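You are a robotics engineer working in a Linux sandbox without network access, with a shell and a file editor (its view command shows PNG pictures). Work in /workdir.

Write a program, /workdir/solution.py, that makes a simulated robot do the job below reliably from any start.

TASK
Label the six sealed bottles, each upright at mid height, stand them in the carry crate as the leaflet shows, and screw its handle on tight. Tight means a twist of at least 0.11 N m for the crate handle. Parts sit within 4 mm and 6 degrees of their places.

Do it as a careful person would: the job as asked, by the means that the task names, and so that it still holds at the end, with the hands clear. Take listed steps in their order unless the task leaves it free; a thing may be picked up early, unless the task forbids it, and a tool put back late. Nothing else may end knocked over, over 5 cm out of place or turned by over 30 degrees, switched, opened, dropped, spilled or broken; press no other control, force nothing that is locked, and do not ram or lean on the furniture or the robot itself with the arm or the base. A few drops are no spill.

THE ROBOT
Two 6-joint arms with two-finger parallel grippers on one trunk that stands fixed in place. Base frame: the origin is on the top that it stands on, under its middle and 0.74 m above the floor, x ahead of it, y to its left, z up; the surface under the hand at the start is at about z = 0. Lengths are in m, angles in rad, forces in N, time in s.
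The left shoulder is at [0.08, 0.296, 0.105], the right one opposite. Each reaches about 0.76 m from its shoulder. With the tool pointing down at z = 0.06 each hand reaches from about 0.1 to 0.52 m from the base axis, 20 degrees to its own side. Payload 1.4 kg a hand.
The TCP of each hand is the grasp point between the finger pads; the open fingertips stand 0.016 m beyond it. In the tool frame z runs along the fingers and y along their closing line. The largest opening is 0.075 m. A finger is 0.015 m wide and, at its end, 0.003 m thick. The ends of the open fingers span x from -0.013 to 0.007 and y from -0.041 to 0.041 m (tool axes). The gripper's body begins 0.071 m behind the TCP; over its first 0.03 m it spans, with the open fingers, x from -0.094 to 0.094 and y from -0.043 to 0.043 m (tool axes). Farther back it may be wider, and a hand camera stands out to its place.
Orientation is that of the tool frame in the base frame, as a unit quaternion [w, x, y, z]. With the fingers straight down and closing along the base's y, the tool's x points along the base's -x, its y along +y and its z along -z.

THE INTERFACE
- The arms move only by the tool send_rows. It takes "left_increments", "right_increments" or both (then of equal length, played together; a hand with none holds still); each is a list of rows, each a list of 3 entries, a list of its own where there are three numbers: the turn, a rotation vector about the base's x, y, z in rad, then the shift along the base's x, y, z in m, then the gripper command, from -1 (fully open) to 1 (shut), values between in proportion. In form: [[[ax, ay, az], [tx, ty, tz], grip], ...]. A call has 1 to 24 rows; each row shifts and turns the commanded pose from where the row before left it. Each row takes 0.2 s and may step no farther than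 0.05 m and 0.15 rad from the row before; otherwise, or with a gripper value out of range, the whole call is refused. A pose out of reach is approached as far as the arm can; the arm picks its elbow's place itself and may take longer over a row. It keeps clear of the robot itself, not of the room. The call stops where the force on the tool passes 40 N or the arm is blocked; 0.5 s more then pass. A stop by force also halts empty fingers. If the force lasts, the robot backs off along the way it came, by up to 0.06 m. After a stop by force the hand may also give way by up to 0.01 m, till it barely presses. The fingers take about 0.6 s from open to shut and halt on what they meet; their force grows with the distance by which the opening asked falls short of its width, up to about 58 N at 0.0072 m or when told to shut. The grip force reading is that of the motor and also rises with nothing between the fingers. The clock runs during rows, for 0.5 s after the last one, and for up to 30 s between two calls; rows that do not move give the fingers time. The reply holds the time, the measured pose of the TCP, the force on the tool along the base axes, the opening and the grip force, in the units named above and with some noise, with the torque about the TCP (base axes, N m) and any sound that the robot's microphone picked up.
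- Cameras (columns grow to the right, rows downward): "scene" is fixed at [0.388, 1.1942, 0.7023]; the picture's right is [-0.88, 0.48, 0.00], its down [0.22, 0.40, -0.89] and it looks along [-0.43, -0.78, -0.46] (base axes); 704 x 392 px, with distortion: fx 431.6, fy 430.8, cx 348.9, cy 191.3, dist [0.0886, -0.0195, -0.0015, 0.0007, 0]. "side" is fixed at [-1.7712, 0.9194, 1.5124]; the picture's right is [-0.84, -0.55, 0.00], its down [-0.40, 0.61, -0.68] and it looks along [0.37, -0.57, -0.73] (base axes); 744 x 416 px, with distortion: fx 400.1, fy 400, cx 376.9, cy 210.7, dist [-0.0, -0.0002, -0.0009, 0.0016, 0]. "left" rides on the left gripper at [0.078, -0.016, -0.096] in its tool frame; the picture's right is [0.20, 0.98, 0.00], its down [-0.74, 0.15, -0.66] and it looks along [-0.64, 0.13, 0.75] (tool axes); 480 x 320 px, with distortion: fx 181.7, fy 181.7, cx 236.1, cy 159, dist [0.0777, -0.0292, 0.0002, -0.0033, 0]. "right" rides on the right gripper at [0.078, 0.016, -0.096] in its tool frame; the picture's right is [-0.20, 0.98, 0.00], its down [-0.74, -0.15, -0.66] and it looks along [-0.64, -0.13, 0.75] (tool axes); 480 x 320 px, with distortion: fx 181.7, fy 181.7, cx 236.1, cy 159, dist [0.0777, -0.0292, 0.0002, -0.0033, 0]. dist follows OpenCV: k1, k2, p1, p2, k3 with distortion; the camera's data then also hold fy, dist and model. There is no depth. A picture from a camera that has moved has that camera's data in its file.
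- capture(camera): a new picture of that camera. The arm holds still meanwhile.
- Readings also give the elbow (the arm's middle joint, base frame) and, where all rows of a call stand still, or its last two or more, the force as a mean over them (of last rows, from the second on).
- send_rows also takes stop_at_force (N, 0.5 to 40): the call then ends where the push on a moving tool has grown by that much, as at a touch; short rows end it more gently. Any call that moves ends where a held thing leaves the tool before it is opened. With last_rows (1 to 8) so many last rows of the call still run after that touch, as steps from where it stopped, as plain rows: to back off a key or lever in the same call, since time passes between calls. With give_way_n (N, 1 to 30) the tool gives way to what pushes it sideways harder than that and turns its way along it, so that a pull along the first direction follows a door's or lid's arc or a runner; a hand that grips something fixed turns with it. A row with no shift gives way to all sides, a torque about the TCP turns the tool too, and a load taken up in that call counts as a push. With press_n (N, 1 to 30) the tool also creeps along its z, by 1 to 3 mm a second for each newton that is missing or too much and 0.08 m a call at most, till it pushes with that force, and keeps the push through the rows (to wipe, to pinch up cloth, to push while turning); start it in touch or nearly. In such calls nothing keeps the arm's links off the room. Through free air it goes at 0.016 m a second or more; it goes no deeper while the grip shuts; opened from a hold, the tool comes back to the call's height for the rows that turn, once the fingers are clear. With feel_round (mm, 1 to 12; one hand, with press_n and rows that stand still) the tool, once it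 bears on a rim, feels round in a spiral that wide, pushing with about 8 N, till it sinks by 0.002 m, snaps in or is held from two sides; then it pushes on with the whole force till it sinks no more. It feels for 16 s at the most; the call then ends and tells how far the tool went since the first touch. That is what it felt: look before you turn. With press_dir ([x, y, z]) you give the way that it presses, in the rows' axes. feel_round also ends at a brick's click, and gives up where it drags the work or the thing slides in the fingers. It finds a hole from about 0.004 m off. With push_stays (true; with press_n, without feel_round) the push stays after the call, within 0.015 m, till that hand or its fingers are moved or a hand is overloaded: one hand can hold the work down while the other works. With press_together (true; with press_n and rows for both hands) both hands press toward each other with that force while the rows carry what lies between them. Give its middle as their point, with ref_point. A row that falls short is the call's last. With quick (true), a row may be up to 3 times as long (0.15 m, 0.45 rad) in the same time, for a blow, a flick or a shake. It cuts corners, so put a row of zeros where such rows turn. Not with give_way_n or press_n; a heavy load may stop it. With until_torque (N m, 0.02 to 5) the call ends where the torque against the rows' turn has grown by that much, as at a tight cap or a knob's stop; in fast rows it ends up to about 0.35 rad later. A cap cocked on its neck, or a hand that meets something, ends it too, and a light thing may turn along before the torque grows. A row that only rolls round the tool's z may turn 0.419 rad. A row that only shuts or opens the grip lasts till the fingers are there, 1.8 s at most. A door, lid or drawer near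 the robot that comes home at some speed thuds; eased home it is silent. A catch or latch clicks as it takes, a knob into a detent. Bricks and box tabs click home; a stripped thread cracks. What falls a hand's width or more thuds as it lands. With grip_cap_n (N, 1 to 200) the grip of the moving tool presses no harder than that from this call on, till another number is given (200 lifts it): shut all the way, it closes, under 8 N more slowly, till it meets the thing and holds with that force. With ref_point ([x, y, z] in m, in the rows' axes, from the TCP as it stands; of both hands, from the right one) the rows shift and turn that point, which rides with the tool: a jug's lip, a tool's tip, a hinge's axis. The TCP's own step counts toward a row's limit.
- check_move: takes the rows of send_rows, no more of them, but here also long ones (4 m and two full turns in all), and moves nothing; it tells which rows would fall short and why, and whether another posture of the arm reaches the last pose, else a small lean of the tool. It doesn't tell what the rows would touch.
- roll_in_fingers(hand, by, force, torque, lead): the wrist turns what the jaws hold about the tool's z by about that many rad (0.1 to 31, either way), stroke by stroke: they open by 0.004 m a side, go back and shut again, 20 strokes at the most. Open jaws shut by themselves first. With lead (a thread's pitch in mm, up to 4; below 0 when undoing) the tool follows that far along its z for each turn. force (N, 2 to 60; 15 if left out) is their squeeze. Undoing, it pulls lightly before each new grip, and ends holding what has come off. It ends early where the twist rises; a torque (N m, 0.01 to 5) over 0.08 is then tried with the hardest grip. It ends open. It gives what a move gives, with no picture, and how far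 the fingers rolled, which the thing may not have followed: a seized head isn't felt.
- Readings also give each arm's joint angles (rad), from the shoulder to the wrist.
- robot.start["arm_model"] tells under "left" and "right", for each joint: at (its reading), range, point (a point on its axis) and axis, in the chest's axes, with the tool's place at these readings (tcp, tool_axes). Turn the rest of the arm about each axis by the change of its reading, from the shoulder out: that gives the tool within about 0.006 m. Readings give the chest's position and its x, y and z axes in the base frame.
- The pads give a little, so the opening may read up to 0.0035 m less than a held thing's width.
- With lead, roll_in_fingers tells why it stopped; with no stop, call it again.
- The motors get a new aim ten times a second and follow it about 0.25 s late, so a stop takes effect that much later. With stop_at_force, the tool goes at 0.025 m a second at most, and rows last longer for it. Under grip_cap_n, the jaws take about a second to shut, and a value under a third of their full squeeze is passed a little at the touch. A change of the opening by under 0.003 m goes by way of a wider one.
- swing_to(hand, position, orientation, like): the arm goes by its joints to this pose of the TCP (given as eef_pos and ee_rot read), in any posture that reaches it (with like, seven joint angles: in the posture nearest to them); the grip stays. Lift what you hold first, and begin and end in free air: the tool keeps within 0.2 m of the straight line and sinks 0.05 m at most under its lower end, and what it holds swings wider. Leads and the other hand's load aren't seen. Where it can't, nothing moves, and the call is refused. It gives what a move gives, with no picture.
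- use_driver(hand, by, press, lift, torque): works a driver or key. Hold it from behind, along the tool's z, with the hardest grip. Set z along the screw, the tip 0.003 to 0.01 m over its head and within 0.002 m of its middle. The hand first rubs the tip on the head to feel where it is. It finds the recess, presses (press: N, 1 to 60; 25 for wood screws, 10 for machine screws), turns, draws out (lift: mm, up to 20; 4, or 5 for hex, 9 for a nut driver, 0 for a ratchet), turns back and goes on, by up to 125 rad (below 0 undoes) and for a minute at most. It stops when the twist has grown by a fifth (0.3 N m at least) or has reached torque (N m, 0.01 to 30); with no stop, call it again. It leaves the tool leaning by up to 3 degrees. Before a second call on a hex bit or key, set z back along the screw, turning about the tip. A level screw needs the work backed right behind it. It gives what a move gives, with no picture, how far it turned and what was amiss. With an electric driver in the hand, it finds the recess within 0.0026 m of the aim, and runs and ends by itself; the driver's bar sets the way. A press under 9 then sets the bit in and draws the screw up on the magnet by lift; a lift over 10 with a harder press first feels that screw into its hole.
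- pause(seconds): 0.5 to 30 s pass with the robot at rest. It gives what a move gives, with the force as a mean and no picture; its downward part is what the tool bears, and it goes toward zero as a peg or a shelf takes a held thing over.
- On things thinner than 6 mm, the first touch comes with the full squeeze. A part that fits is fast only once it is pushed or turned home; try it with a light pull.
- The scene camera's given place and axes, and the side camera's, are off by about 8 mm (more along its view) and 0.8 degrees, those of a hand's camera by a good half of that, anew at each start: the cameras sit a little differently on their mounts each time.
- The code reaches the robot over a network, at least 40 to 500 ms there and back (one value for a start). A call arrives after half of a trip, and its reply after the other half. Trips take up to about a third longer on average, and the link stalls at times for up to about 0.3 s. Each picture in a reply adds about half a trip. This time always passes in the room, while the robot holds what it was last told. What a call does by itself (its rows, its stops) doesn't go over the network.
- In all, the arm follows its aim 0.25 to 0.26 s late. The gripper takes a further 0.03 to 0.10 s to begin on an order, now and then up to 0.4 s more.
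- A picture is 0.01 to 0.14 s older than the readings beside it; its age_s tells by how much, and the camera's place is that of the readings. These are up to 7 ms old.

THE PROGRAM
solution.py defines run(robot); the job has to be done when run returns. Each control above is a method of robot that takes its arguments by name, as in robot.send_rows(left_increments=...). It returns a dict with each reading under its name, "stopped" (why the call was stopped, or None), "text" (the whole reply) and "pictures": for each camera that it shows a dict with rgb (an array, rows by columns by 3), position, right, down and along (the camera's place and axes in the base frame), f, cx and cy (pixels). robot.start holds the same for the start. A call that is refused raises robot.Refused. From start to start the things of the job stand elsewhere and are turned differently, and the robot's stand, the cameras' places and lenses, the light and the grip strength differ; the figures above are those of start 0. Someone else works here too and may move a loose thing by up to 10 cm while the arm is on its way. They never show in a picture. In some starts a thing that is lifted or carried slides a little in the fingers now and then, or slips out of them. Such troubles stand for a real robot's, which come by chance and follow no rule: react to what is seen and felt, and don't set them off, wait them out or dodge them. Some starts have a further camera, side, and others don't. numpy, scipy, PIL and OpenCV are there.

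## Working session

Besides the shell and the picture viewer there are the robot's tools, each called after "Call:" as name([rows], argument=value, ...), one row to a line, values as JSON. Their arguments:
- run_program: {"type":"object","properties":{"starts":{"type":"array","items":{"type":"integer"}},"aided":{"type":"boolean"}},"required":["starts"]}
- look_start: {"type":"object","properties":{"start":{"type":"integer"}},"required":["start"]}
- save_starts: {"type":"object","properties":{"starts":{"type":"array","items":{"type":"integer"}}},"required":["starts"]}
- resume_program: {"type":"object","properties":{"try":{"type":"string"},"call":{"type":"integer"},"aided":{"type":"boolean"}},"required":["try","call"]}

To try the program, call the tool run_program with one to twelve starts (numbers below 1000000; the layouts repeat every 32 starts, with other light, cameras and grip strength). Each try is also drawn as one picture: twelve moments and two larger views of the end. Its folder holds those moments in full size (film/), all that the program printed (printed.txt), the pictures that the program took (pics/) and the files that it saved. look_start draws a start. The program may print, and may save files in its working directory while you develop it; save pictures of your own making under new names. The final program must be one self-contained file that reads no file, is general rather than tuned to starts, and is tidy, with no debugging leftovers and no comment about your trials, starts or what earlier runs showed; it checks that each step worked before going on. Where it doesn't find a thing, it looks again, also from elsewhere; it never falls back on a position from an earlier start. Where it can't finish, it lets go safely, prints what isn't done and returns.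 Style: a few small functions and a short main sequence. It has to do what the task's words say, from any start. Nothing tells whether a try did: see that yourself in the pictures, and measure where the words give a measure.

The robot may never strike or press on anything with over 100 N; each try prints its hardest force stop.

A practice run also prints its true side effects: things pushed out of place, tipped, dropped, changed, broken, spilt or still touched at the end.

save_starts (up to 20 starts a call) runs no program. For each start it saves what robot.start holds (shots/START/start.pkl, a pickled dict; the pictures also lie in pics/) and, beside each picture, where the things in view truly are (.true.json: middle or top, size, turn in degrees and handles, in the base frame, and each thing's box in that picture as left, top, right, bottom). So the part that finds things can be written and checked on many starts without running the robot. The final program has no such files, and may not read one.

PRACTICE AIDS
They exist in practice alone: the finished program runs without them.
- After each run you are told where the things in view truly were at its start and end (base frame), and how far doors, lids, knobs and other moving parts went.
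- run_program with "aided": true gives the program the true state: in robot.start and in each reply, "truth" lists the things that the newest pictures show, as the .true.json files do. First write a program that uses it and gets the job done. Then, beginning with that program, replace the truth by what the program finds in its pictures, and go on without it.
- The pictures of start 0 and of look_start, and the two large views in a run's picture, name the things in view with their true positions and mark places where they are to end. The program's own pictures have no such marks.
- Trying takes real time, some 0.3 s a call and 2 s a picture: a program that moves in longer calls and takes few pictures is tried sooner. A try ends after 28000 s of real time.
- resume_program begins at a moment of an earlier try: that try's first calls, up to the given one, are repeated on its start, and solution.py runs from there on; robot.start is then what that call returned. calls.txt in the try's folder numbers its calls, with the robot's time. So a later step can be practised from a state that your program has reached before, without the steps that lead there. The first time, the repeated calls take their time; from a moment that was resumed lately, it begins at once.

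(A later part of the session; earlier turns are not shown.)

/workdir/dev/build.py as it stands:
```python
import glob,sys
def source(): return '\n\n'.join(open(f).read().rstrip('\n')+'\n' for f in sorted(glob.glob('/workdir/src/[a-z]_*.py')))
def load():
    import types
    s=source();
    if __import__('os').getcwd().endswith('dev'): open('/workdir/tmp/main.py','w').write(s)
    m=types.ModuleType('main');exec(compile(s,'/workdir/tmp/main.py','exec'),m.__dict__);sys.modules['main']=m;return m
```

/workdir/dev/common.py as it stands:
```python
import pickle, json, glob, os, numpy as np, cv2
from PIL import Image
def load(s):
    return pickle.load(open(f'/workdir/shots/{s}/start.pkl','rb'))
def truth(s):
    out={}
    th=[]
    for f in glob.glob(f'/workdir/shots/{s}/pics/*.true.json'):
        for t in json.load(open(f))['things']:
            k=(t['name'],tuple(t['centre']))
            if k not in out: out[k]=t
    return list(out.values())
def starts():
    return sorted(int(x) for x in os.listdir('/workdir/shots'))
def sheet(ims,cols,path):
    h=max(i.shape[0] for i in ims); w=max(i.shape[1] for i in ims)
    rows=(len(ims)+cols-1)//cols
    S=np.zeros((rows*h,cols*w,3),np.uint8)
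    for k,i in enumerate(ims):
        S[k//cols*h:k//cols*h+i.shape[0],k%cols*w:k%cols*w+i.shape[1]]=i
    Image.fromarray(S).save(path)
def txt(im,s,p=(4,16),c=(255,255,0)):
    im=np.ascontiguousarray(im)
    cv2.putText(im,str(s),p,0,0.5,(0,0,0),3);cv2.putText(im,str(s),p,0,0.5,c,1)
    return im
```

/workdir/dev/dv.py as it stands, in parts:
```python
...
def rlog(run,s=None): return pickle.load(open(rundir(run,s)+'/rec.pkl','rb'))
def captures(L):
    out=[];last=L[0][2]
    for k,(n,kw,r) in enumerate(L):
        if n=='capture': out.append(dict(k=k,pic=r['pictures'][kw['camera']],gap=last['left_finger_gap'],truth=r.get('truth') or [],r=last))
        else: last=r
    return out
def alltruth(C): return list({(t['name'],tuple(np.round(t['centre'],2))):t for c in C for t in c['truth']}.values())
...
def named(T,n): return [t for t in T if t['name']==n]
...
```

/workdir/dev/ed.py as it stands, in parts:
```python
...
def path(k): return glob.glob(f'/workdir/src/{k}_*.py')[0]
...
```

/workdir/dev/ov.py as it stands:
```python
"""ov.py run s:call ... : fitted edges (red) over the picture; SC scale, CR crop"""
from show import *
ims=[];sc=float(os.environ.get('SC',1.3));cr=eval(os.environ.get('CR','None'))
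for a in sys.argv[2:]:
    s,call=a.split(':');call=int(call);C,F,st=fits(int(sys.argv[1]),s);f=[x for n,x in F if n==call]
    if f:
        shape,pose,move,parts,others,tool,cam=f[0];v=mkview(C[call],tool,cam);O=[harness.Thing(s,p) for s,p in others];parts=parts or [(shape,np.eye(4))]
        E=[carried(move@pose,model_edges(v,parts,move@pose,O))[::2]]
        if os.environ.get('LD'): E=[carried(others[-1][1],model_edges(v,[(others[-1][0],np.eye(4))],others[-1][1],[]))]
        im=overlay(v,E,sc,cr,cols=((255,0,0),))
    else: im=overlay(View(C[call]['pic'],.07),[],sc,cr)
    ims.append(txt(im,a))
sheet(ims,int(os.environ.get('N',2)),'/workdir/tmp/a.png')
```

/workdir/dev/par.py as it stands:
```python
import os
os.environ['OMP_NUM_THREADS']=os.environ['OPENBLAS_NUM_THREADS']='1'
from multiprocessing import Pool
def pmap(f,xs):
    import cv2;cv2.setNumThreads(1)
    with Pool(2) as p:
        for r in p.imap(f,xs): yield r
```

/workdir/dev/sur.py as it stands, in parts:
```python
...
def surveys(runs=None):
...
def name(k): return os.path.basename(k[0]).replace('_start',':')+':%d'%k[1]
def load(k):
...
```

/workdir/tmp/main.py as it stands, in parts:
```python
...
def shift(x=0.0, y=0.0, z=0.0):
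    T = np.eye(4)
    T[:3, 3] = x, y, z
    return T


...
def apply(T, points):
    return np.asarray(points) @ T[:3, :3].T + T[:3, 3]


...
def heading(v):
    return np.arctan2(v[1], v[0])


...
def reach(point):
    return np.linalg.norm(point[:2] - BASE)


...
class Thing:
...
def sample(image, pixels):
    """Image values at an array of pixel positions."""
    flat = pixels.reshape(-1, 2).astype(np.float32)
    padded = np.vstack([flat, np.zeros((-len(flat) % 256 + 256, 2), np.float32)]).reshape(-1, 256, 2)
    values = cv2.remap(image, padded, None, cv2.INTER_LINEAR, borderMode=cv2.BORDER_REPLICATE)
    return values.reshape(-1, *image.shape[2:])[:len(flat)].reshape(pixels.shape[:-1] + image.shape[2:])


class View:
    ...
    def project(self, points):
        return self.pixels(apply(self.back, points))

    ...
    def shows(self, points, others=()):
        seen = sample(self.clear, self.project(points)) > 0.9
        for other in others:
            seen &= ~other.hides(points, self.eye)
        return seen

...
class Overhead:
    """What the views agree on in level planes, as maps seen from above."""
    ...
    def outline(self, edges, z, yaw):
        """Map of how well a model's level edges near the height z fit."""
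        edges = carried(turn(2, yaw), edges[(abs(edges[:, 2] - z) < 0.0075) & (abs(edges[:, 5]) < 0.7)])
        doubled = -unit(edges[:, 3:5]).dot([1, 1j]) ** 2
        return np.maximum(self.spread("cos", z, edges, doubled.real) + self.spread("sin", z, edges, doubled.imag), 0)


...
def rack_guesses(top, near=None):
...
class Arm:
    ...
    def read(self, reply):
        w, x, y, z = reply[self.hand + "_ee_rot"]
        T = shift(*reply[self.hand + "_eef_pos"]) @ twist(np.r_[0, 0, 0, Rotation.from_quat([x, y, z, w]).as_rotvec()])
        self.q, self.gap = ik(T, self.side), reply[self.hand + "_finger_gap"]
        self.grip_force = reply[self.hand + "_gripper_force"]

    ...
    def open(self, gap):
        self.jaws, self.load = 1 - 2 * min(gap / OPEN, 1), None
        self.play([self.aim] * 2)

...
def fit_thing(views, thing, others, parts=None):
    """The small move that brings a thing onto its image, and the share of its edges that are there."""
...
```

```bash
cd /workdir/dev; cat > /tmp/q.py <<'EOF'
from dv import *
np.set_printoptions(precision=0)
for s,a,b in(('400012',221,270),('400023',595,640)):
    L=rlog(38,s)
    print(s)
    for k in (a,a+1,a+2,a+3):
        print(k,[(1000*np.array(t['centre']),t['tilt']) for t in L[k][2].get('truth') or [] if 'sealed' in t['name']])
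    T=alltruth([c for c in captures(L) if a+3<c['k']<b]);print([(1000*np.array(t['centre']),t['tilt']) for t in T if 'sealed' in t['name']])
    print(L[a+1][2]['text'][:600])
    rows=L[a+1][1]['left_increments'];p=np.array(L[a][2]['left_eef_pos']);print([tuple((1000*(p:=p+r[1])).round().astype(int).tolist()) for r in rows]);print([round(np.linalg.norm(r[0]),2) for r in rows])
EOF
PYTHONPATH=$PYTHONPATH:. python /tmp/q.py; grep -A8 "222 STOP" ../runs/038_start400012/log.txt | cut -c1-150|head -5;  grep -B12 "222 STOP" ../runs/038_start400012/log.txt | cut -c1-150;grep -B12 "596 STOP" ../runs/038_start400023/log.txt | cut -c1-150
```

```text
400012
221 [(array([223., 526.,  79.]), 0), (array([402., 350.,  79.]), 0), (array([491., 351.,  79.]), 0), (array([104., 520.,  79.]), 0), (array([300., 489.,  91.]), 1), (array([408., 463.,  79.]), 0)]
222 [(array([223., 526.,  79.]), 0), (array([402., 350.,  79.]), 0), (array([491., 351.,  79.]), 0), (array([104., 520.,  79.]), 0), (array([340., 410.,  79.]), 0), (array([408., 463.,  79.]), 0)]
223 [(array([223., 526.,  79.]), 0), (array([402., 350.,  79.]), 0), (array([491., 351.,  79.]), 0), (array([104., 520.,  79.]), 0), (array([339., 410.,  79.]), 0), (array([408., 463.,  79.]), 0)]
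224 [(array([223., 526.,  79.]), 0), (array([402., 350.,  79.]), 0), (array([491., 351.,  79.]), 0), (array([104., 520.,  79.]), 0), (array([339., 410.,  79.]), 0), (array([408., 463.,  79.]), 0)]
[(array([223., 526.,  79.]), 0), (array([402., 350.,  79.]), 0), (array([491., 351.,  79.]), 0), (array([104., 520.,  79.]), 0), (array([339., 410.,  79.]), 0), (array([408., 463.,  79.]), 0)]
clock: 466.0
left_eef_pos: [0.336, 0.2494, 0.3395]
left_ee_rot: [0.357, 0.051, 0.931, -0.065]
left_ft_force: [-0.4, 0.7, 0.4]
left_moment: [0.0, 0.02, 0.0]
left_finger_gap: 0.0001
left_gripper_force: 39.1
left_joint angles: [0.133, -0.169, 0.0, 1.178, 1.393, 1.501, 0.051]
left_elbow: [0.037, 0.3024, 0.3648]
right_eef_pos: [0.2503, -0.412, 0.3201]
right_ee_rot: [0.346, 0.241, 0.902, -0.095]
right_ft_force: [-0.5, 0.3, 0.5]
right_moment: [-0.02, -0.01, 0.02]
right_finger_gap: 0.0748
right_gripper_force: 0.0
right_joint angles: [-0.529, -0.403, 0.0, 1.417, 1.395, 1.571, -0.007]
right_elbow: [-0.0
[(313, 497, 199), (310, 494, 236), (304, 489, 272), (294, 481, 305), (281, 470, 336), (301, 440, 336), (318, 407, 336), (330, 372, 336), (337, 336, 336), (340, 299, 336), (338, 263, 336), (331, 226, 336), (319, 191, 336), (303, 158, 336), (283, 127, 336), (282, 134, 317), (279, 141, 297), (276, 148, 279), (273, 155, 261), (269, 163, 243), (264, 171, 226), (258, 179, 210), (252, 187, 194), (245, 195, 178)]
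[np.float64(0.04), np.float64(0.04), np.float64(0.04), np.float64(0.04), np.float64(0.04), np.float64(0.13), np.float64(0.13), np.float64(0.13), np.float64(0.13), np.float64(0.13), np.float64(0.13), np.float64(0.13), np.float64(0.13), np.float64(0.13), np.float64(0.13), np.float64(0.12), np.float64(0.12), np.float64(0.12), np.float64(0.12), np.float64(0.12), np.float64(0.12), np.float64(0.12), np.float64(0.12), np.float64(0.12)]
400023
595 [(array([346., -54.,  83.]), 0), (array([290., -53.,  83.]), 0), (array([402., -55.,  83.]), 0), (array([402.,  14.,  83.]), 0), (array([275., 361.,  93.]), 1), (array([346.,  16.,  83.]), 0)]
596 [(array([346., -54.,  83.]), 0), (array([290., -53.,  83.]), 0), (array([402., -55.,  83.]), 0), (array([402.,  14.,  83.]), 0), (array([327., 316.,  25.]), 90), (array([346.,  16.,  83.]), 0)]
597 [(array([346., -54.,  83.]), 0), (array([290., -53.,  83.]), 0), (array([402., -55.,  83.]), 0), (array([402.,  14.,  83.]), 0), (array([359., 383.,  25.]), 90), (array([346.,  16.,  83.]), 0)]
598 [(array([346., -54.,  83.]), 0), (array([290., -53.,  83.]), 0), (array([402., -55.,  83.]), 0), (array([402.,  14.,  83.]), 0), (array([341., 345.,  25.]), 90), (array([346.,  16.,  83.]), 0)]
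[(array([346., -54.,  83.]), 0), (array([290., -53.,  83.]), 0), (array([402., -55.,  83.]), 0), (array([402.,  14.,  83.]), 0), (array([341., 345.,  25.]), 90), (array([346.,  16.,  83.]), 0)]
clock: 1238.0
left_eef_pos: [0.2313, 0.0777, 0.2728]
left_ee_rot: [0.276, 0.389, 0.869, -0.131]
left_ft_force: [0.1, 0.6, -1.7]
left_moment: [-0.03, -0.05, 0.03]
left_finger_gap: 0.0003
left_gripper_force: 43.1
left_joint angles: [0.923, -0.225, 0.0, 1.487, 1.258, 1.606, 0.07]
left_elbow: [0.0379, 0.3306, 0.3625]
right_eef_pos: [0.2501, -0.4089, 0.32]
right_ee_rot: [0.347, 0.24, 0.902, -0.092]
right_ft_force: [0.0, -0.3, 0.6]
right_moment: [0.02, 0.02, 0.02]
right_finger_gap: 0.075
right_gripper_force: 0.0
right_joint angles: [-0.522, -0.412, 0.0, 1.424, 1.393, 1.569, 0.0]
right_elbow: [-0.011
[(296, 369, 191), (310, 372, 221), (320, 375, 251), (328, 376, 281), (333, 377, 311), (335, 378, 341), (343, 340, 341), (346, 302, 341), (344, 264, 341), (337, 227, 341), (325, 191, 341), (308, 156, 341), (287, 125, 341), (262, 96, 341), (233, 71, 341), (233, 72, 312), (232, 74, 282), (228, 79, 250), (223, 87, 217)]
[np.float64(0.08), np.float64(0.08), np.float64(0.08), np.float64(0.08), np.float64(0.08), np.float64(0.08), np.float64(0.13), np.float64(0.13), np.float64(0.13), np.float64(0.13), np.float64(0.13), np.float64(0.13), np.float64(0.13), np.float64(0.13), np.float64(0.13), np.float64(0.05), np.float64(0.05), np.float64(0.05), np.float64(0.05)]
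   222 STOP stopped in row 13 (left hand): the held thing left the tool; the commanded pose is now the measured one 
   222 PRINT setback: stopped in row 13 (left hand): the held thing left the tool; the commanded pose is now the measured one
[222 t466] let_go
[224 t469] survey
   offsets [ 0.   0.2 -0.3  1.3  3.2 -2.9] mount [ 1.2 -0.4  2.4]
   214 fit bottle views 19 move [ 1.6  3.4 -0.3] rot [ 0.9  0.6 -0. ] hits 0.48 err [-2.4 -0.6] z 79.0 tilt 0 yaw 0.0/-142.0
   214 label None true height 82.5 spin err 166.6 radial 21.6
   214 fit bottle views 19 move [-0.  -1.  -3.6] rot [0.8 0.  0. ] hits 0.53 err [ 2. -3.] z 79.0 tilt 0 yaw 0.0/-26.0
   214 fit bottle views 19 move [ 4.4  4.4 -4.6] rot [ 0.6  0.2 -0. ] hits 0.59 err [ 1.4 -2.6] z 79.0 tilt 0 yaw 0.0/127.0
   214 fit bottle views 19 move [-0.8 -0.  -1. ] rot [ 0.4 -0.  -0. ] hits 0.51 err [ 0.2 -2. ] z 79.0 tilt 0 yaw -102.0/174.0
   214 label 73.0 true height 74.5 spin err 2.3 radial 21.8
[214 t416] pick_up
   216 fit bottle views 1 move [ 2.3  1.9 -0.9] rot [ 0.1  0.2 -0. ] hits 0.49 err [3.4 0.9] z 79.0 tilt 0 yaw 0.0/141.0
      share table 0.00
   218 settle [-0.1 -0.6  0.8] [ 0.2 -0.3  0. ] pitch 30
   221 gap 31.6 > 31.6
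[221 t463] lay_in_cradle r 0.31 az 38
   222 STOP stopped in row 13 (left hand): the held thing left the tool; the commanded pose is now the measured one 
[571 t1183] put_in_crate
   573 load [ 1.6 -1.3 -3.6] [ 0.5 -0.5 -0. ] err [1.7 0.7] z 145.0 tilt 13 yaw 87.0/99.0
   573 fit crate views 1 move [-1.4  0.1  3.3] rot [-0.1  0.9  0.1] hits 0.54 err [ 0.4 -3.7] z 31.0 tilt 0 yaw -1.3/179.0
      share table 0.00
   577 settle [-0.1  0.6  0.3] [ 0.1 -0.1  0.1] pitch 29
   584 lower_in True
[587 t1216] pick_up
   589 fit bottle views 1 move [-2.9  1.6 -0.4] rot [ 0.7  0.3 -0. ] hits 0.50 err [3.  2.7] z 79.0 tilt 0 yaw 163.4/115.0
      share table 0.00
   592 settle [-0.2  0.7  0.5] [ 0.1 -0.1  0.1] pitch 15
   595 gap 31.9 > 31.9
[595 t1234] put_in_crate
   596 STOP stopped in row 19 (left hand): the held thing left the tool; the commanded pose is now the measured one 
```

```bash
cd /workdir; cat /tmp/bash_jobs.1000/257e8610d51b/stderr | tail -4; for s in 400003 400012 400023 400031 300008; do echo $s; grep -B1 "label stuck" runs/038_start$s/log.txt | grep "true" | cut -c1-90; done
```

```text
real	10m52.212s
user	20m26.507s
sys	0m29.354s
400003
   80 label 77.6 true height 76.5 spin err 0.4 radial 21.0
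   138 label 81.3 true height 78.5 spin err 0.3 radial 21.0
   195 label 81.0 true height 79.6 spin err 2.4 radial 21.1
   256 label 80.3 true height 77.5 spin err 0.5 radial 21.0
   316 label 79.6 true height 79.5 spin err 0.8 radial 21.0
   433 label 76.9 true height 76.5 spin err 5.0 radial 21.0
400012
   81 label 76.6 true height 74.5 spin err 1.9 radial 21.0
   156 label 71.7 true height 80.5 spin err -2.1 radial 22.0
   303 label 76.5 true height 82.5 spin err -4.8 radial 22.0
   360 label 74.9 true height 75.5 spin err 1.8 radial 21.0
   417 label 75.8 true height 78.5 spin err 2.1 radial 21.0
   475 label 76.6 true height 75.5 spin err 1.2 radial 21.0
400023
   84 label 75.0 true height 77.5 spin err -6.0 radial 21.0
   143 label 79.7 true height 81.5 spin err -1.5 radial 22.0
   200 label 79.3 true height 81.4 spin err -4.2 radial 21.1
   257 label 80.9 true height 85.5 spin err -0.1 radial 21.0
   313 label 73.0 true height 71.3 spin err -3.3 radial 20.8
   456 label 77.1 true height 81.5 spin err -1.3 radial 21.0
400031
   157 label 78.3 true height 77.5 spin err 5.5 radial 21.0
   216 label 79.3 true height 77.5 spin err 0.1 radial 21.0
   333 label 78.4 true height 77.5 spin err 4.0 radial 21.0
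   390 label 75.3 true height 76.5 spin err 3.7 radial 21.0
   586 label 79.8 true height 77.5 spin err 1.0 radial 21.0
300008
   82 label 80.9 true height 78.5 spin err 0.2 radial 21.0
```

```bash
cd /workdir/dev; cat > /tmp/q.py <<'EOF'
from sur import *
import sys
def one(k):
    V,T,off,mount=load(k);top=Overhead(V);out=[]
    lb=[t for t in named(T,'sticky label') if abs(t['centre'][2]-.042)<.002 and not t['tilt']]
    S=[]
    pk=M.peaks
    def peaks(top,score_at,yaws,count,*a,**kw):
        G=pk(top,score_at,yaws,count,*a,**kw)
        S[:]=[score_at(heading(g[:3,0]))[tuple(np.round((g[:2,3]-GRID[0,0])/CELL).astype(int)[::-1])] for g in G];return G
    M.peaks=peaks
    for nm,f,t,sh,h in [('R',rack_guesses,lb,RACK,0),('H',handle_guesses,named(T,'crate handle'),HANDLE,.01),('K',crate_guesses,named(T,'carry crate'),CRATE,0),('C',cradle_guesses,named(T,'bottle cradle'),CRADLE,0)]:
        if not t or (nm=='R' and len(t)<6): continue
        c=np.mean([x['centre'] for x in t],0);R=[]
        for g,s in zip(f(top),S[:] or [0]*3) if 0 else (lambda G:zip(G,list(S)))(f(top)):
            th=Thing(sh,g@shift(z=h));mv,hits=fit_thing(V,th,[]);R.append((s,hits,1000*np.hypot(*(apply(mv,th.middle)-c)[:2])))
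        out.append((nm,R))
    M.peaks=pk
    return name(k),out
S=[k for k in surveys() if k[1]<10]
res=list(pmap(one,S));pickle.dump(res,open('/workdir/tmp/cand.pkl','wb'))
for nm in 'RHKC':
    print(nm)
    for n,out in res:
        for a,R in out:
            if a==nm:
                best=max(R,key=lambda r:r[1]*(1.2 if r is R[0] else 1))
                if best[2]>12 or R[0][2]>12 or R[0][0]<1.5*max([r[0] for r in R if r[2]>12]+[0]): print(' ',n,' | '.join('%.4f %.2f %.0f'%r for r in R))
EOF
time PYTHONPATH=$PYTHONPATH:. python /tmp/q.py
```

```text
R
  031:63:0 0.0264 0.28 6 | 0.0197 0.20 475 | 0.0161 0.22 241
  038:300000:3 0.0285 0.28 432 | 0.0277 0.22 458 | 0.0225 0.11 630
H
  038:300008:3 0.7424 0.55 12 | 0.0330 0.31 22
K
  036:100007:3 0.3381 0.58 3 | 0.2313 0.38 52
  037:200007:3 0.2854 0.55 2 | 0.2062 0.36 52
C
  038:300000:3 0.1602 0.47 3 | 0.1127 0.24 31
real	4m7.271s
user	7m49.063s
sys	0m2.604s
```

```bash
cd /workdir/dev; cat > /tmp/q.py <<'EOF'
from sur import *
import sys
np.set_printoptions(precision=2)
def one(k):
    V,T,off,mount=load(k);top=Overhead(V)
    lb=[t for t in named(T,'sticky label') if abs(t['centre'][2]-.042)<.002 and not t['tilt']]
    if len(lb)<6: return name(k),None
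    c=np.mean([x['centre'] for x in lb],0);yaw=lb[0]['yaw']*DEG
    edges = RACK.edges(ABOVE)
    edges = edges[(abs(edges[:, 0]) > 0.055) | (abs(edges[:, 1]) > 0.085)]
    def F(yaw): return np.array([top.outline(edges, 0.006, yaw),top.hue("dark", 0.006, (-56, 56), (-84, 84), yaw),top.hue("table", 0.006, (-56, 56), (-84, 84), yaw)]+[top.hue("white", 0.045, x, (-72, 72), yaw) for x in ((-45, -21), (21, 45),(-4,4))]+[top.hue("table", 0.006, (-100, 100), (-100, 100))])
    f=F(yaw);i,j=np.round((c[:2]-GRID[0,0])/CELL).astype(int)[::-1];w=f[0,i-3:i+4,j-3:j+4];a,b=np.unravel_index(w.argmax(),w.shape)
    o='%s r%.2f %s'%(name(k),reach(c),f[:,i+a-3,j+b-3])
    for g in rack_guesses(top):
        if np.hypot(*(g[:2,3]-c[:2]))>.06:
            i,j=np.round((g[:2,3]-GRID[0,0])/CELL).astype(int)[::-1];o+=' false %s %s'%(g[:2,3],F(heading(g[:3,0]))[:,i,j]);break
    return name(k),o
for n,o in pmap(one,[k for k in surveys() if k[1]<10]): o and print(o)
EOF
time PYTHONPATH=$PYTHONPATH:. python /tmp/q.py
```

```text
031:0:0 r0.47 [0.47 0.29 0.02 0.79 0.71 0.07 0.35]
031:34:0 r0.28 [0.45 0.32 0.06 0.79 0.72 0.05 0.41]
031:36:0 r0.27 [0.4  0.44 0.01 0.74 0.68 0.   0.38] false [0.39 0.39] [0.27 0.1  0.   0.85 0.86 0.91 0.25]
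031:37:0 r0.38 [0.42 0.46 0.01 0.77 0.69 0.01 0.3 ]
031:40:0 r0.40 [0.35 0.37 0.15 0.72 0.78 0.   0.43] false [0.64 0.08] [0.28 0.18 0.01 0.65 0.68 0.55 0.12]
031:42:0 r0.29 [0.42 0.5  0.   0.79 0.7  0.02 0.23]
031:46:0 r0.23 [0.45 0.27 0.16 0.75 0.73 0.   0.47] false [0.59 0.56] [0.22 0.13 0.07 0.59 0.71 0.26 0.15]
031:51:0 r0.39 [0.29 0.34 0.02 0.75 0.69 0.03 0.34] false [0.57 0.3 ] [0.22 0.28 0.01 0.42 0.6  0.3  0.12]
031:55:0 r0.53 [0.4  0.36 0.02 0.81 0.76 0.06 0.28]
031:62:0 r0.36 [0.46 0.34 0.05 0.77 0.73 0.01 0.4 ]
031:63:0 r0.35 [0.27 0.11 0.14 0.8  0.71 0.06 0.39] false [0.52 0.31] [0.33 0.06 0.   0.61 0.66 0.42 0.15]
031:72:0 r0.40 [0.33 0.54 0.01 0.76 0.75 0.   0.35] false [0.64 0.07] [0.27 0.21 0.01 0.63 0.63 0.5  0.13]
032:34:3 r0.28 [0.43 0.42 0.05 0.81 0.81 0.   0.4 ]
036:100002:3 r0.28 [0.43 0.47 0.02 0.83 0.8  0.08 0.32]
036:100003:3 r0.22 [0.43 0.23 0.22 0.8  0.77 0.   0.51] false [0.67 0.22] [0.32 0.19 0.03 0.64 0.59 0.59 0.12]
036:100007:3 r0.31 [0.42 0.55 0.06 0.73 0.7  0.03 0.33]
036:200004:3 r0.27 [0.45 0.21 0.27 0.82 0.81 0.   0.52] false [0.65 0.54] [0.22 0.11 0.04 0.68 0.82 0.47 0.13]
036:200005:3 r0.38 [0.41 0.53 0.02 0.85 0.8  0.18 0.19]
036:200006:3 r0.44 [0.39 0.6  0.05 0.74 0.72 0.   0.33]
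037:100009:3 r0.42 [0.42 0.56 0.07 0.74 0.7  0.19 0.26]
037:100010:3 r0.29 [0.36 0.42 0.15 0.81 0.78 0.   0.43] false [0.67 0.22] [0.33 0.21 0.01 0.55 0.6  0.56 0.11]
037:100011:3 r0.29 [0.46 0.39 0.02 0.78 0.75 0.03 0.34]
037:200002:3 r0.28 [0.45 0.23 0.28 0.71 0.77 0.   0.53] false [0.66 0.22] [0.35 0.17 0.02 0.58 0.61 0.54 0.12]
037:200003:3 r0.22 [0.42 0.42 0.01 0.77 0.74 0.   0.4 ]
037:200007:3 r0.31 [0.4  0.57 0.05 0.76 0.71 0.01 0.37] false [0.42 0.31] [0.22 0.12 0.   0.87 0.82 0.91 0.28]
038:300000:3 r0.47 [0.48 0.14 0.41 0.48 0.54 0.   0.62] false [0.56 0.12] [0.27 0.17 0.01 0.52 0.68 0.29 0.16]
038:300008:3 r0.40 [0.47 0.45 0.11 0.73 0.73 0.   0.39] false [0.65 0.05] [0.31 0.25 0.05 0.61 0.6  0.54 0.17]
038:400003:3 r0.22 [0.38 0.36 0.1  0.78 0.74 0.   0.44] false [0.4  0.39] [0.22 0.15 0.   0.84 0.81 0.89 0.29]
038:400012:3 r0.38 [0.38 0.52 0.07 0.79 0.8  0.   0.39]
038:400023:3 r0.53 [0.35 0.41 0.04 0.85 0.82 0.04 0.31]
038:400031:3 r0.35 [0.31 0.33 0.02 0.76 0.69 0.31 0.17]
real	0m44.261s
user	1m20.698s
sys	0m3.188s
```

```bash
cd /workdir/dev; cat > /tmp/q.py <<'EOF'
from sur import *
np.set_printoptions(precision=2)
def one(k):
    V,T,off,mount=load(k)
    lb=[t for t in named(T,'sticky label') if abs(t['centre'][2]-.042)<.002 and not t['tilt']]
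    P=np.array([np.array(t['centre'])+[x,y,.003] for t in lb for x in(-.01,.01) for y in (-.01,.01)])
    W=np.median(np.vstack([sample(v.smooth,v.project(P))[v.shows(P)] for v in V]),0)
    B=np.median(np.vstack([v.smooth[(v.hues['table']>.5)&(v.clear>.5)][::50] for v in V]),0)
    med=np.median([v.smooth for v in V],0);G=np.median(med[(V[0].clear<.5)&(med.mean(2)<90)],0)
    return '%s table %s %s white %s %s grip %s w/t %s'%(name(k),B.round(),B/B[1],W.round(),W/W[1],G/G[1],W/W[1]/(B/B[1]))
for o in pmap(one,[k for k in surveys() if k[1]<10]): print(o)
EOF
time PYTHONPATH=$PYTHONPATH:. python /tmp/q.py
```

```text
031:0:0 table [142. 159. 178.] [0.89 1.   1.12] white [241. 234. 238.] [1.03 1.   1.02] grip [1.04 1.   1.  ] w/t [1.15 1.   0.91]
031:34:0 table [140. 164. 184.] [0.85 1.   1.12] white [203. 210. 213.] [0.97 1.   1.01] grip [0.98 1.   0.99] w/t [1.13 1.   0.9 ]
031:36:0 table [104. 120. 139.] [0.87 1.   1.16] white [171. 167. 173.] [1.02 1.   1.04] grip [1.02 1.   1.02] w/t [1.18 1.   0.9 ]
031:37:0 table [114. 130. 145.] [0.88 1.   1.12] white [184. 182. 183.] [1.01 1.   1.01] grip [1.01 1.   0.98] w/t [1.15 1.   0.9 ]
031:40:0 table [123. 152. 178.] [0.81 1.   1.17] white [211. 223. 235.] [0.95 1.   1.05] grip [0.93 1.   1.05] w/t [1.17 1.   0.9 ]
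031:42:0 table [108. 125. 136.] [0.86 1.   1.08] white [162. 165. 163.] [0.98 1.   0.99] grip [0.99 1.   0.94] w/t [1.14 1.   0.91]
031:46:0 table [123. 145. 167.] [0.85 1.   1.15] white [196. 199. 208.] [0.98 1.   1.04] grip [0.99 1.   1.01] w/t [1.16 1.   0.91]
031:51:0 table [122. 140. 157.] [0.87 1.   1.12] white [200. 202. 207.] [0.99 1.   1.02] grip [1.   1.   0.99] w/t [1.14 1.   0.91]
031:55:0 table [113. 129. 144.] [0.88 1.   1.12] white [186. 186. 192.] [1.   1.   1.03] grip [1.01 1.   0.99] w/t [1.14 1.   0.92]
031:62:0 table [137. 159. 178.] [0.86 1.   1.12] white [212. 214. 220.] [0.99 1.   1.03] grip [0.99 1.   0.99] w/t [1.15 1.   0.92]
031:63:0 table [147. 179. 196.] [0.82 1.   1.1 ] white [252. 254. 254.] [0.99 1.   1.  ] grip [0.94 1.   0.98] w/t [1.2  1.   0.91]
031:72:0 table [109. 129. 149.] [0.85 1.   1.15] white [182. 184. 191.] [0.99 1.   1.04] grip [0.98 1.   1.02] w/t [1.17 1.   0.9 ]
032:34:3 table [130. 154. 174.] [0.85 1.   1.13] white [198. 202. 207.] [0.98 1.   1.02] grip [0.97 1.   1.  ] w/t [1.16 1.   0.91]
036:100002:3 table [124. 144. 159.] [0.86 1.   1.1 ] white [191. 191. 191.] [1. 1. 1.] grip [0.99 1.   0.97] w/t [1.16 1.   0.91]
036:100003:3 table [128. 156. 178.] [0.82 1.   1.14] white [201. 213. 221.] [0.95 1.   1.04] grip [0.92 1.   1.02] w/t [1.15 1.   0.91]
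036:100007:3 table [116. 135. 147.] [0.86 1.   1.09] white [191. 191. 187.] [1.   1.   0.98] grip [0.98 1.   0.97] w/t [1.16 1.   0.9 ]
036:200004:3 table [128. 152. 174.] [0.84 1.   1.14] white [195. 204. 213.] [0.96 1.   1.05] grip [0.94 1.   1.03] w/t [1.14 1.   0.92]
036:200005:3 table [122. 139. 152.] [0.88 1.   1.09] white [204. 201. 202.] [1.01 1.   1.  ] grip [1.03 1.   0.96] w/t [1.15 1.   0.92]
036:200006:3 table [ 82.  99. 116.] [0.83 1.   1.18] white [132. 137. 147.] [0.97 1.   1.07] grip [0.96 1.   1.05] w/t [1.16 1.   0.91]
037:100009:3 table [117. 133. 149.] [0.88 1.   1.12] white [203. 197. 196.] [1.03 1.   1.  ] grip [1.04 1.   0.97] w/t [1.18 1.   0.89]
037:100010:3 table [124. 153. 176.] [0.81 1.   1.15] white [190. 201. 210.] [0.94 1.   1.04] grip [0.92 1.   1.02] w/t [1.16 1.   0.91]
037:100011:3 table [129. 152. 165.] [0.85 1.   1.08] white [219. 222. 218.] [0.99 1.   0.98] grip [0.98 1.   0.94] w/t [1.16 1.   0.91]
037:200002:3 table [136. 165. 195.] [0.82 1.   1.18] white [204. 216. 231.] [0.95 1.   1.07] grip [0.93 1.   1.06] w/t [1.15 1.   0.91]
037:200003:3 table [125. 146. 162.] [0.86 1.   1.11] white [193. 194. 195.] [1.   1.   1.01] grip [0.98 1.   0.99] w/t [1.16 1.   0.91]
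037:200007:3 table [ 97. 117. 134.] [0.82 1.   1.14] white [159. 163. 165.] [0.97 1.   1.01] grip [0.95 1.   1.  ] w/t [1.18 1.   0.89]
038:300000:3 table [106. 132. 156.] [0.8  1.   1.18] white [197. 212. 228.] [0.93 1.   1.07] grip [0.91 1.   1.05] w/t [1.16 1.   0.91]
038:300008:3 table [107. 134. 160.] [0.8  1.   1.19] white [164. 175. 191.] [0.93 1.   1.09] grip [0.92 1.   1.07] w/t [1.17 1.   0.91]
038:400003:3 table [103. 124. 140.] [0.83 1.   1.13] white [161. 165. 168.] [0.97 1.   1.02] grip [0.97 1.   1.  ] w/t [1.17 1.   0.9 ]
038:400012:3 table [116. 139. 158.] [0.84 1.   1.14] white [189. 197. 203.] [0.96 1.   1.03] grip [0.95 1.   1.01] w/t [1.15 1.   0.91]
038:400023:3 table [127. 150. 166.] [0.85 1.   1.11] white [191. 195. 197.] [0.98 1.   1.01] grip [0.98 1.   0.97] w/t [1.16 1.   0.91]
038:400031:3 table [125. 141. 152.] [0.89 1.   1.08] white [222. 213. 208.] [1.04 1.   0.98] grip [1.05 1.   0.94] w/t [1.17 1.   0.9 ]
real	0m7.749s
user	0m11.655s
sys	0m2.662s
```

```bash
cd /workdir; for s in 400003 400012 400023 400031; do echo == $s; grep -v "views 1[0-9]" runs/038_start$s/log.txt | grep -B3 "setback: a thing\|out of sight" | grep -v "^--" | cut -c1-165; done
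```

```text
== 400003
   326 load [-11.9   1.1   2.6] [-0.2 -7.9  0. ] err [-8.3  0.3] z 97.0 tilt 6 yaw 59.2/73.0
   327 settle [ 0.2 -0.6 -1. ] [ 0.2  0.  -0. ] pitch 8
   331 fit bottle views 1 move [2.2 0.3 0.9] rot [0.1 0.3 0. ] hits 0.24 err [-8.5  0. ] z 79.0 tilt 0 yaw 59.2/73.0
   331 PRINT setback: a thing is not where it was
   628 turn_bar False 0.1 [-0.01, -0.02, 0.06]
[630 t1370] tighten
   633 fit handle views 1 move [-0.1  4.6  0.1] rot [-0. -0. -0.] hits 0.30 err [ 0.3 -0.7] z 129.0 tilt 0 yaw -65.4/106.0
   633 PRINT setback: a thing is not where it was
   offsets [-0.   0.4 -1.1 -0.1 -2.4  1.2] mount [-7.2  2.1  4.6]
[675 t1422] tighten
   677 fit handle views 1 move [-1.9 -3.1 -0. ] rot [ 0.  -0.2  2.3] hits 0.28 err [-1.7 -6. ] z 129.0 tilt 0 yaw 97.3/106.0
   677 PRINT setback: a thing is not where it was
   offsets [-0.   0.3 -0.6 -0.3 -2.2  1.6] mount [-6.9  2.3  4.7]
[719 t1500] tighten
   721 fit handle views 1 move [13.8 -3.   0. ] rot [-0.  -0.  -2.5] hits 0.19 err [13.5 -4. ] z 129.0 tilt 0 yaw 77.5/106.0
   721 PRINT setback: a thing is not where it was
   775 turn_bar False 0.6 [-0.01, 0.06, 0.08]
[777 t1660] tighten
   780 fit handle views 1 move [ 0.3  3.3 -0. ] rot [-0.  -0.  -1.6] hits 0.21 err [ 0.3 -1.5] z 129.0 tilt 0 yaw -67.5/-74.0
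   780 PRINT setback: a thing is not where it was
== 400012
   167 load [-23.5   0.7  18.4] [-0.2 -8.9  0. ] err [24.4 -9.5] z 92.0 tilt 7 yaw 175.5/-141.0
   169 settle [-0.1 -0.   0.1] [-0.2 -0.   0.1] pitch 27
   173 fit bottle views 1 move [11.   2.9  0.5] rot [-0.1  0.  -0. ] hits 0.26 err [38.5 -9. ] z 79.0 tilt 0 yaw 175.7/-142.0
   173 PRINT setback: a thing is not where it was
   556 fit bottle views 1 move [-1.  -1.9 -1.8] rot [ 0.2  0.1 -0. ] hits 0.40 err [-2.3 -0.6] z 79.0 tilt 0 yaw 14.6/-128.0
      share table 0.00
   556 label None true height 82.5 spin err 168.2 radial 21.0
   556 PRINT setback: a label is out of sight
== 400023
   339 settle [ 0.1 -0.3 -0.8] [-0.   0.   0.1] pitch 3
[344 t730] take_label
   346 fit label views 1 move [  4.9 -10.8   5.4] rot [-0.4 -0.4 -0.5] hits 0.13 
   346 PRINT setback: a thing is not where it was
   387 label 70.5 true height 71.5 spin err 0.8 radial 21.3
[387 t774] take_label
   390 fit label views 1 move [-0.2  0.1  8.2] rot [-0.8 -0.8 -0.9] hits 0.27 
   390 PRINT setback: a thing is not where it was
   675 lower_in True
[678 t1401] take_handle
   680 fit handle views 1 move [9.  9.  7.8] rot [-0.   0.   0.4] hits 0.28 err [11.1 -2.1] z 88.0 tilt 0 yaw 86.4/-98.0
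   680 PRINT setback: a thing is not where it was
   offsets [-0.   0.1  0.4  2.  -1.3 -2.8] mount [2.3 0.3 6.8]
[721 t1447] take_handle
   723 fit handle views 1 move [6.5 7.3 6. ] rot [ 0.   0.  -0.2] hits 0.29 err [ 9.6 -2.2] z 88.0 tilt 0 yaw 85.9/-98.0
   723 PRINT setback: a thing is not where it was
   offsets [-0.   0.1 -0.3  2.6 -1.2 -2.7] mount [2.6 0.4 6.9]
[1381 t3028] take_handle
   1383 fit handle views 1 move [ 17.3 -15.6   0.8] rot [ 0.   0.1 -1.2] hits 0.21 err [-103.6  -28.1] z 14.0 tilt 95 yaw 0.8/70.0
   1383 PRINT setback: a thing is not where it was
== 400031
   52 load [-17.9   0.3  -5.3] [-0.1 -4.   0. ] err [-23.7 -26.8] z 111.0 tilt 32 yaw -129.4/-80.0
   54 settle [-1.1  0.3 -0.6] [ 0.   0.1 -0. ] pitch 5
   58 fit bottle views 1 move [  7.6 -12.1  -0.3] rot [ 0. -0. -0.] hits 0.08 err [ 0.3 -1. ] z 25.0 tilt 90 yaw -129.8/-35.0
   58 PRINT setback: a thing is not where it was
[259 t546] stick_label r 0.16 az -54
   261 load [-2.7 -0.1 -0.9] [ 0.  -0.1 -0. ] err [ 2.8 -4.2] z 110.0 tilt 0 yaw -179.8/-180.0
   261 fit bottle views 1 move [-0.5 -7.3 -0. ] rot [ 0.  -0.  -0.4] hits 0.25 err [ 0.6 -4.5] z 43.0 tilt 90 yaw 89.4/180.0
   261 PRINT setback: a thing is not where it was
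```

```bash
cd /workdir; PYTHONPATH=$PYTHONPATH:dev N=3 SC=1.15 python dev/ov.py 38 400003:326 400003:331 400003:721 400012:167 400012:173 400023:346 400023:680 400031:52 400031:261
```

```text
(no output)
```

View /workdir/tmp/a.png

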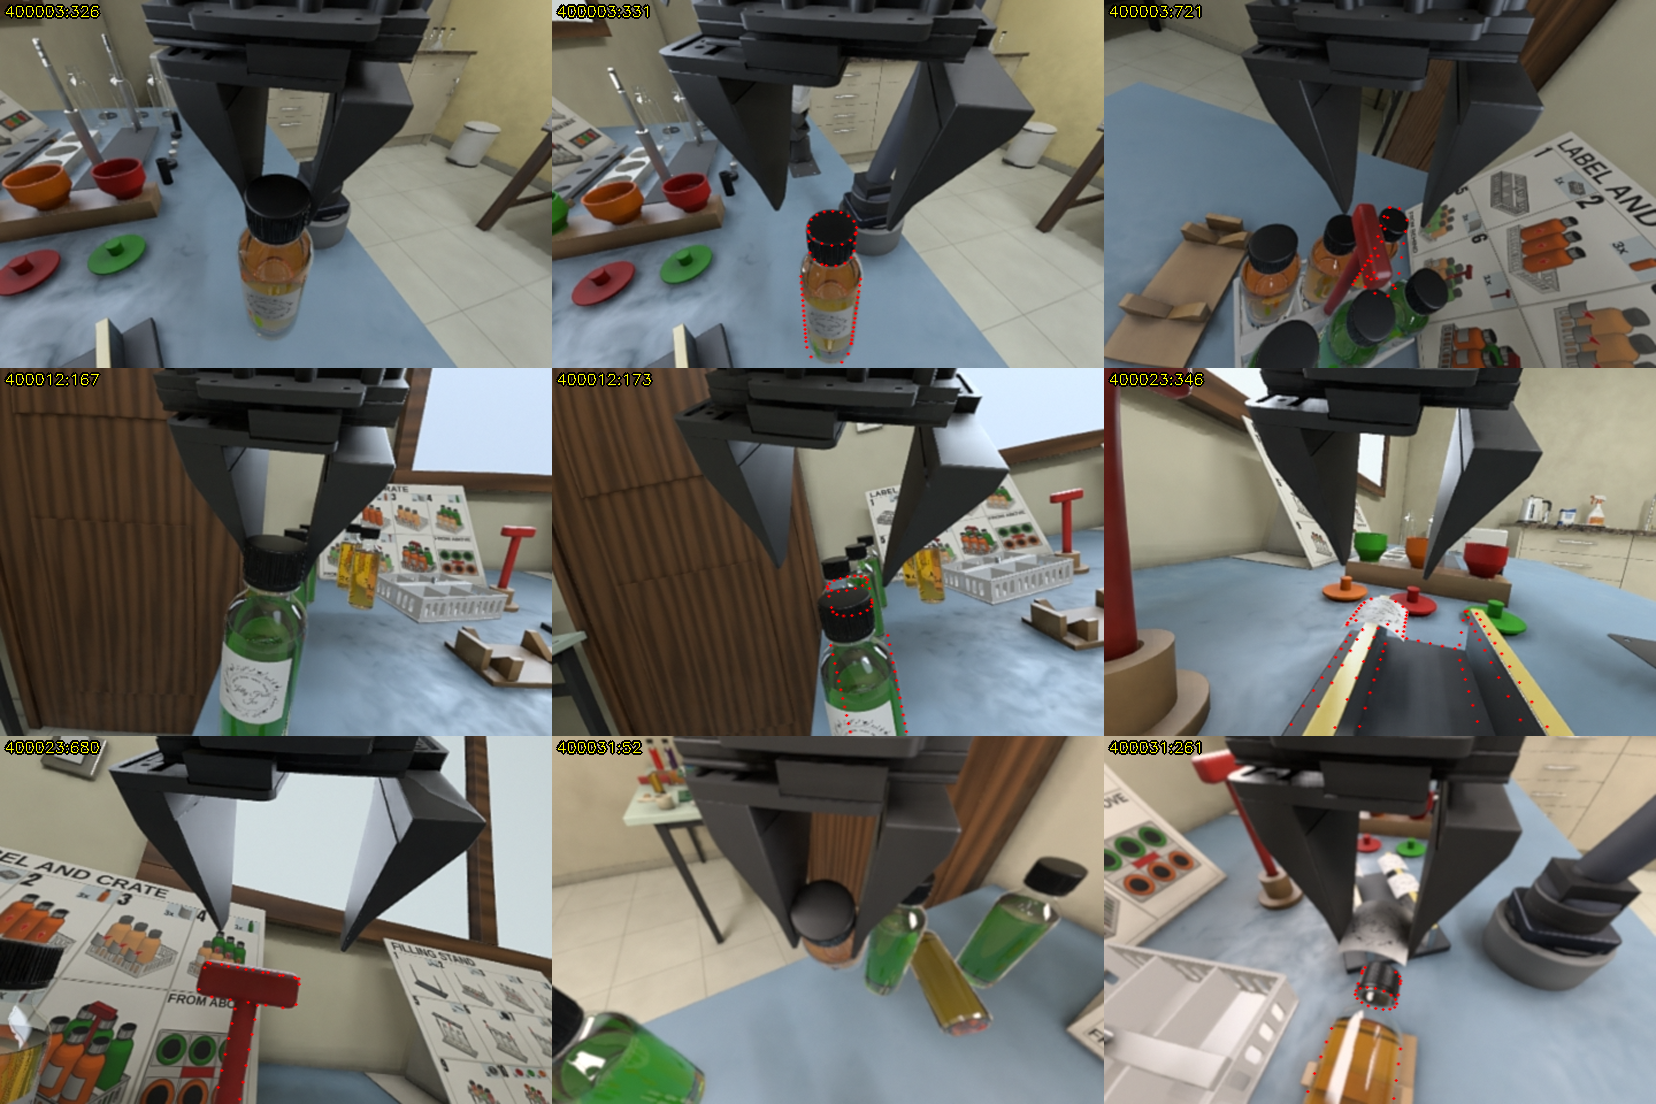

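```bash
cd /workdir/dev; cat > lb.py <<'EOF'
"""lb.py run: error budget of the label's height"""
from dv import *
import re,sys
np.set_printoptions(precision=1)
for d in sorted(glob.glob(f'/workdir/runs/{int(sys.argv[1]):03d}_*')):
    t=open(d+'/log.txt').read();L=pickle.load(open(d+'/rec.pkl','rb'));print(os.path.basename(d))
    for m in re.finditer(r'\[(\d+) t\d+\] stick_label r (\S+).*\n\s+(\d+) load \[(.*?)\].*?err \[(.*?)\].*\n.*?rot \[.*?\] hits (\S+) err \[(.*?)\].*\n((?:(?!\n\[).|\n(?!\[))*)',t):
        if 'label stuck' not in m[8]: continue
        a=int(m[3]);b=int(re.search(r'(\d+) PRINT label stuck',m[8])[1]);le,be=(np.array(m[i].split(),float) for i in(5,7));H=[];Y=[]
        for k in range(a,b+1):
            n,kw,r=L[k]
            if n!='capture': last=r
            p=np.array(last['left_eef_pos']);T=r['truth']
            try:
                lab=min(named(T,'sticky label'),key=lambda t:np.linalg.norm(t['centre']-p));bo=min([t for t in named(T,'sealed bottle') if t['tilt']>80],key=lambda t:np.linalg.norm(t['centre']-p))
                H.append('%.0f/%.0f'%(78.5+1000*(bo['centre'][1]-lab['centre'][1]),1000*lab['centre'][2]));Y.append(lab['yaw'])
            except ValueError: H.append('-')
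        print(' ',a,'r',m[2],'hits',m[6],'vis %.1f (l %.1f b %.1f)'%(le[1]-be[1],le[1],be[1]),'p%s'%re.search(r'pitch (\d+)',m[8])[1],*H,'yaw',Y[1],Y[-1])
EOF
python lb.py 38
```

```text
038_start300000
038_start300008Traceback (most recent call last):
  File "/workdir/dev/lb.py", line 13, in <module>
    p=np.array(last['left_eef_pos']);T=r['truth']
               ^^^^
NameError: name 'last' is not defined. Did you mean: 'list'?
```

```bash
cd /workdir/dev; sed -i "s/H=\[\];Y=\[\]/H=[];Y=[];last=L[a-1][2]/" lb.py; python lb.py 38
```

```text
038_start300000
038_start300008
  70 r 0.21 hits 0.55 vis 1.9 (l -0.6 b -2.5) p6 148/112 80/86 80/84 80/75 80/74 80/64 80/64 80/64 80/64 80/64 78/64 78/64 78/64 yaw 179.0 179.0
038_start400003
  69 r 0.21 hits 0.42 vis -1.1 (l 2.9 b 4.0) p3 156/105 76/86 76/78 76/74 76/64 76/64 76/64 76/64 76/64 76/64 76/64 76/64 yaw -180.0 180.0
  127 r 0.21 hits 0.46 vis 1.1 (l 1.6 b 0.5) p5 152/111 80/86 80/78 78/74 78/64 78/64 78/64 78/64 78/64 78/64 78/64 78/64 yaw 179.0 179.0
  184 r 0.21 hits 0.56 vis 0.2 (l 1.4 b 1.2) p5 150/107 78/86 78/76 78/74 78/64 78/64 78/64 78/64 80/64 80/64 80/64 80/64 yaw 179.0 179.0
  243 r 0.21 hits 0.58 vis 1.3 (l 2.3 b 1.0) p5 154/112 78/86 78/84 78/87 78/78 78/74 78/64 78/64 78/64 78/64 78/64 78/64 78/64 78/64 yaw 179.0 179.0
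  303 r 0.21 hits 0.41 vis 2.7 (l 1.4 b -1.3) p4 148/112 82/87 78/87 80/89 80/79 80/76 80/64 80/64 80/64 80/64 80/64 80/64 80/64 80/64 yaw -180.0 -180.0
  420 r 0.21 hits 0.43 vis -1.0 (l 0.7 b 1.7) p5 146/114 78/88 76/86 78/87 78/79 76/75 76/64 76/64 76/64 76/64 76/64 76/64 76/64 76/64 yaw 180.0 180.0
038_start400012
  70 r 0.23 hits 0.54 vis -1.3 (l -3.6 b -2.3) p4 154/110 74/88 74/79 74/78 74/64 74/64 74/64 74/64 76/64 74/64 74/64 74/64 yaw -179.0 -179.0
  145 r 0.23 hits 0.46 vis 4.8 (l -3.7 b -8.5) p4 144/111 80/88 82/79 80/76 80/65 80/65 80/65 80/65 82/65 80/65 80/65 80/65 yaw 178.0 180.0
  290 r 0.23 hits 0.48 vis 5.8 (l -3.5 b -9.3) p4 144/110 83/86 83/88 81/87 81/80 82/76 82/66 82/66 82/66 82/66 83/65 82/65 82/65 82/65 yaw 180.0 -179.0
  347 r 0.23 hits 0.45 vis -1.4 (l -3.7 b -2.3) p4 142/113 76/87 74/87 76/88 74/79 76/76 76/64 76/64 76/64 76/64 76/64 76/64 76/64 76/64 yaw 179.0 180.0
  404 r 0.22 hits 0.48 vis 2.5 (l -2.3 b -4.8) p5 140/114 80/88 78/86 78/87 78/78 78/73 78/64 78/64 78/64 78/64 78/64 78/64 78/64 78/64 yaw -179.0 -180.0
  462 r 0.22 hits 0.60 vis -1.5 (l -5.7 b -4.2) p2 142/120 76/90 76/89 76/88 74/82 76/78 76/64 76/64 76/64 76/64 76/64 76/64 76/64 76/64 yaw -180.0 179.0
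038_start400023
  71 r 0.30 hits 0.45 vis 1.2 (l -0.7 b -1.9) p12 148/104 76/84 78/82 78/83 78/80 78/77 78/64 78/64 78/64 78/64 78/64 78/64 78/64 78/64 yaw 178.0 179.0
  130 r 0.31 hits 0.42 vis 5.6 (l 0.5 b -5.1) p13 138/109 82/80 82/83 82/81 82/76 82/74 82/65 82/65 82/65 82/65 82/64 82/65 82/65 82/65 yaw 179.0 -180.0
  187 r 0.31 hits 0.57 vis 4.4 (l 0.1 b -4.3) p21 144/106 80/79 82/83 82/82 82/77 80/76 82/64 82/64 82/64 82/64 82/64 82/64 82/64 82/64 yaw 179.0 -180.0
  245 r 0.31 hits 0.40 vis 7.2 (l -0.5 b -7.7) p28 144/111 84/83 84/82 84/78 86/76 86/64 86/64 86/64 86/64 86/64 86/64 86/64 86/64 yaw 179.0 -180.0
  300 r 0.31 hits 0.40 vis -9.6 (l -3.1 b 6.5) p39 142/117 68/89 66/88 66/86 70/85 70/84 72/63 72/63 72/63 72/63 72/63 72/63 72/63 72/63 yaw 178.0 180.0
  444 r 0.33 hits 0.50 vis 4.8 (l -6.3 b -11.1) p39 156/113 82/87 82/88 80/82 82/81 82/64 82/64 82/64 82/64 82/64 82/64 82/64 82/64 yaw -179.0 -179.0
038_start400031
  145 r 0.16 hits 0.39 vis 0.5 (l -6.2 b -6.7) p5 144/108 78/85 78/86 78/76 78/74 78/64 78/64 78/64 78/64 78/64 78/64 78/64 78/64 yaw 180.0 180.0
  203 r 0.16 hits 0.42 vis 0.0 (l -5.1 b -5.1) p5 158/109 78/86 76/85 78/85 76/76 78/74 78/64 78/64 78/64 78/64 78/64 78/64 78/64 78/64 yaw -180.0 180.0
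  321 r 0.17 hits 0.40 vis -0.8 (l -6.6 b -5.8) p4 162/110 77/87 78/86 78/78 78/75 78/64 78/64 78/64 78/64 76/64 78/64 78/64 78/64 yaw -180.0 180.0
  379 r 0.16 hits 0.32 vis -1.0 (l -6.1 b -5.1) p4 150/113 76/86 76/76 76/75 76/64 76/64 76/64 76/64 76/64 76/64 76/64 76/64 yaw 179.0 180.0
  575 r 0.16 hits 0.37 vis -0.1 (l -4.9 b -4.8) p5 150/112 76/85 76/77 78/75 78/64 78/64 78/64 78/64 78/64 78/64 78/64 78/64 yaw 180.0 180.0
```

```bash
cd /workdir; PYTHONPATH=$PYTHONPATH:dev N=4 SC=3 CR="(165,130,305,320)" python dev/ov.py 38 400012:70 400012:145 400012:290 400003:303 400023:130 400023:245 400023:300 400023:444
```

```text
(no output)
```

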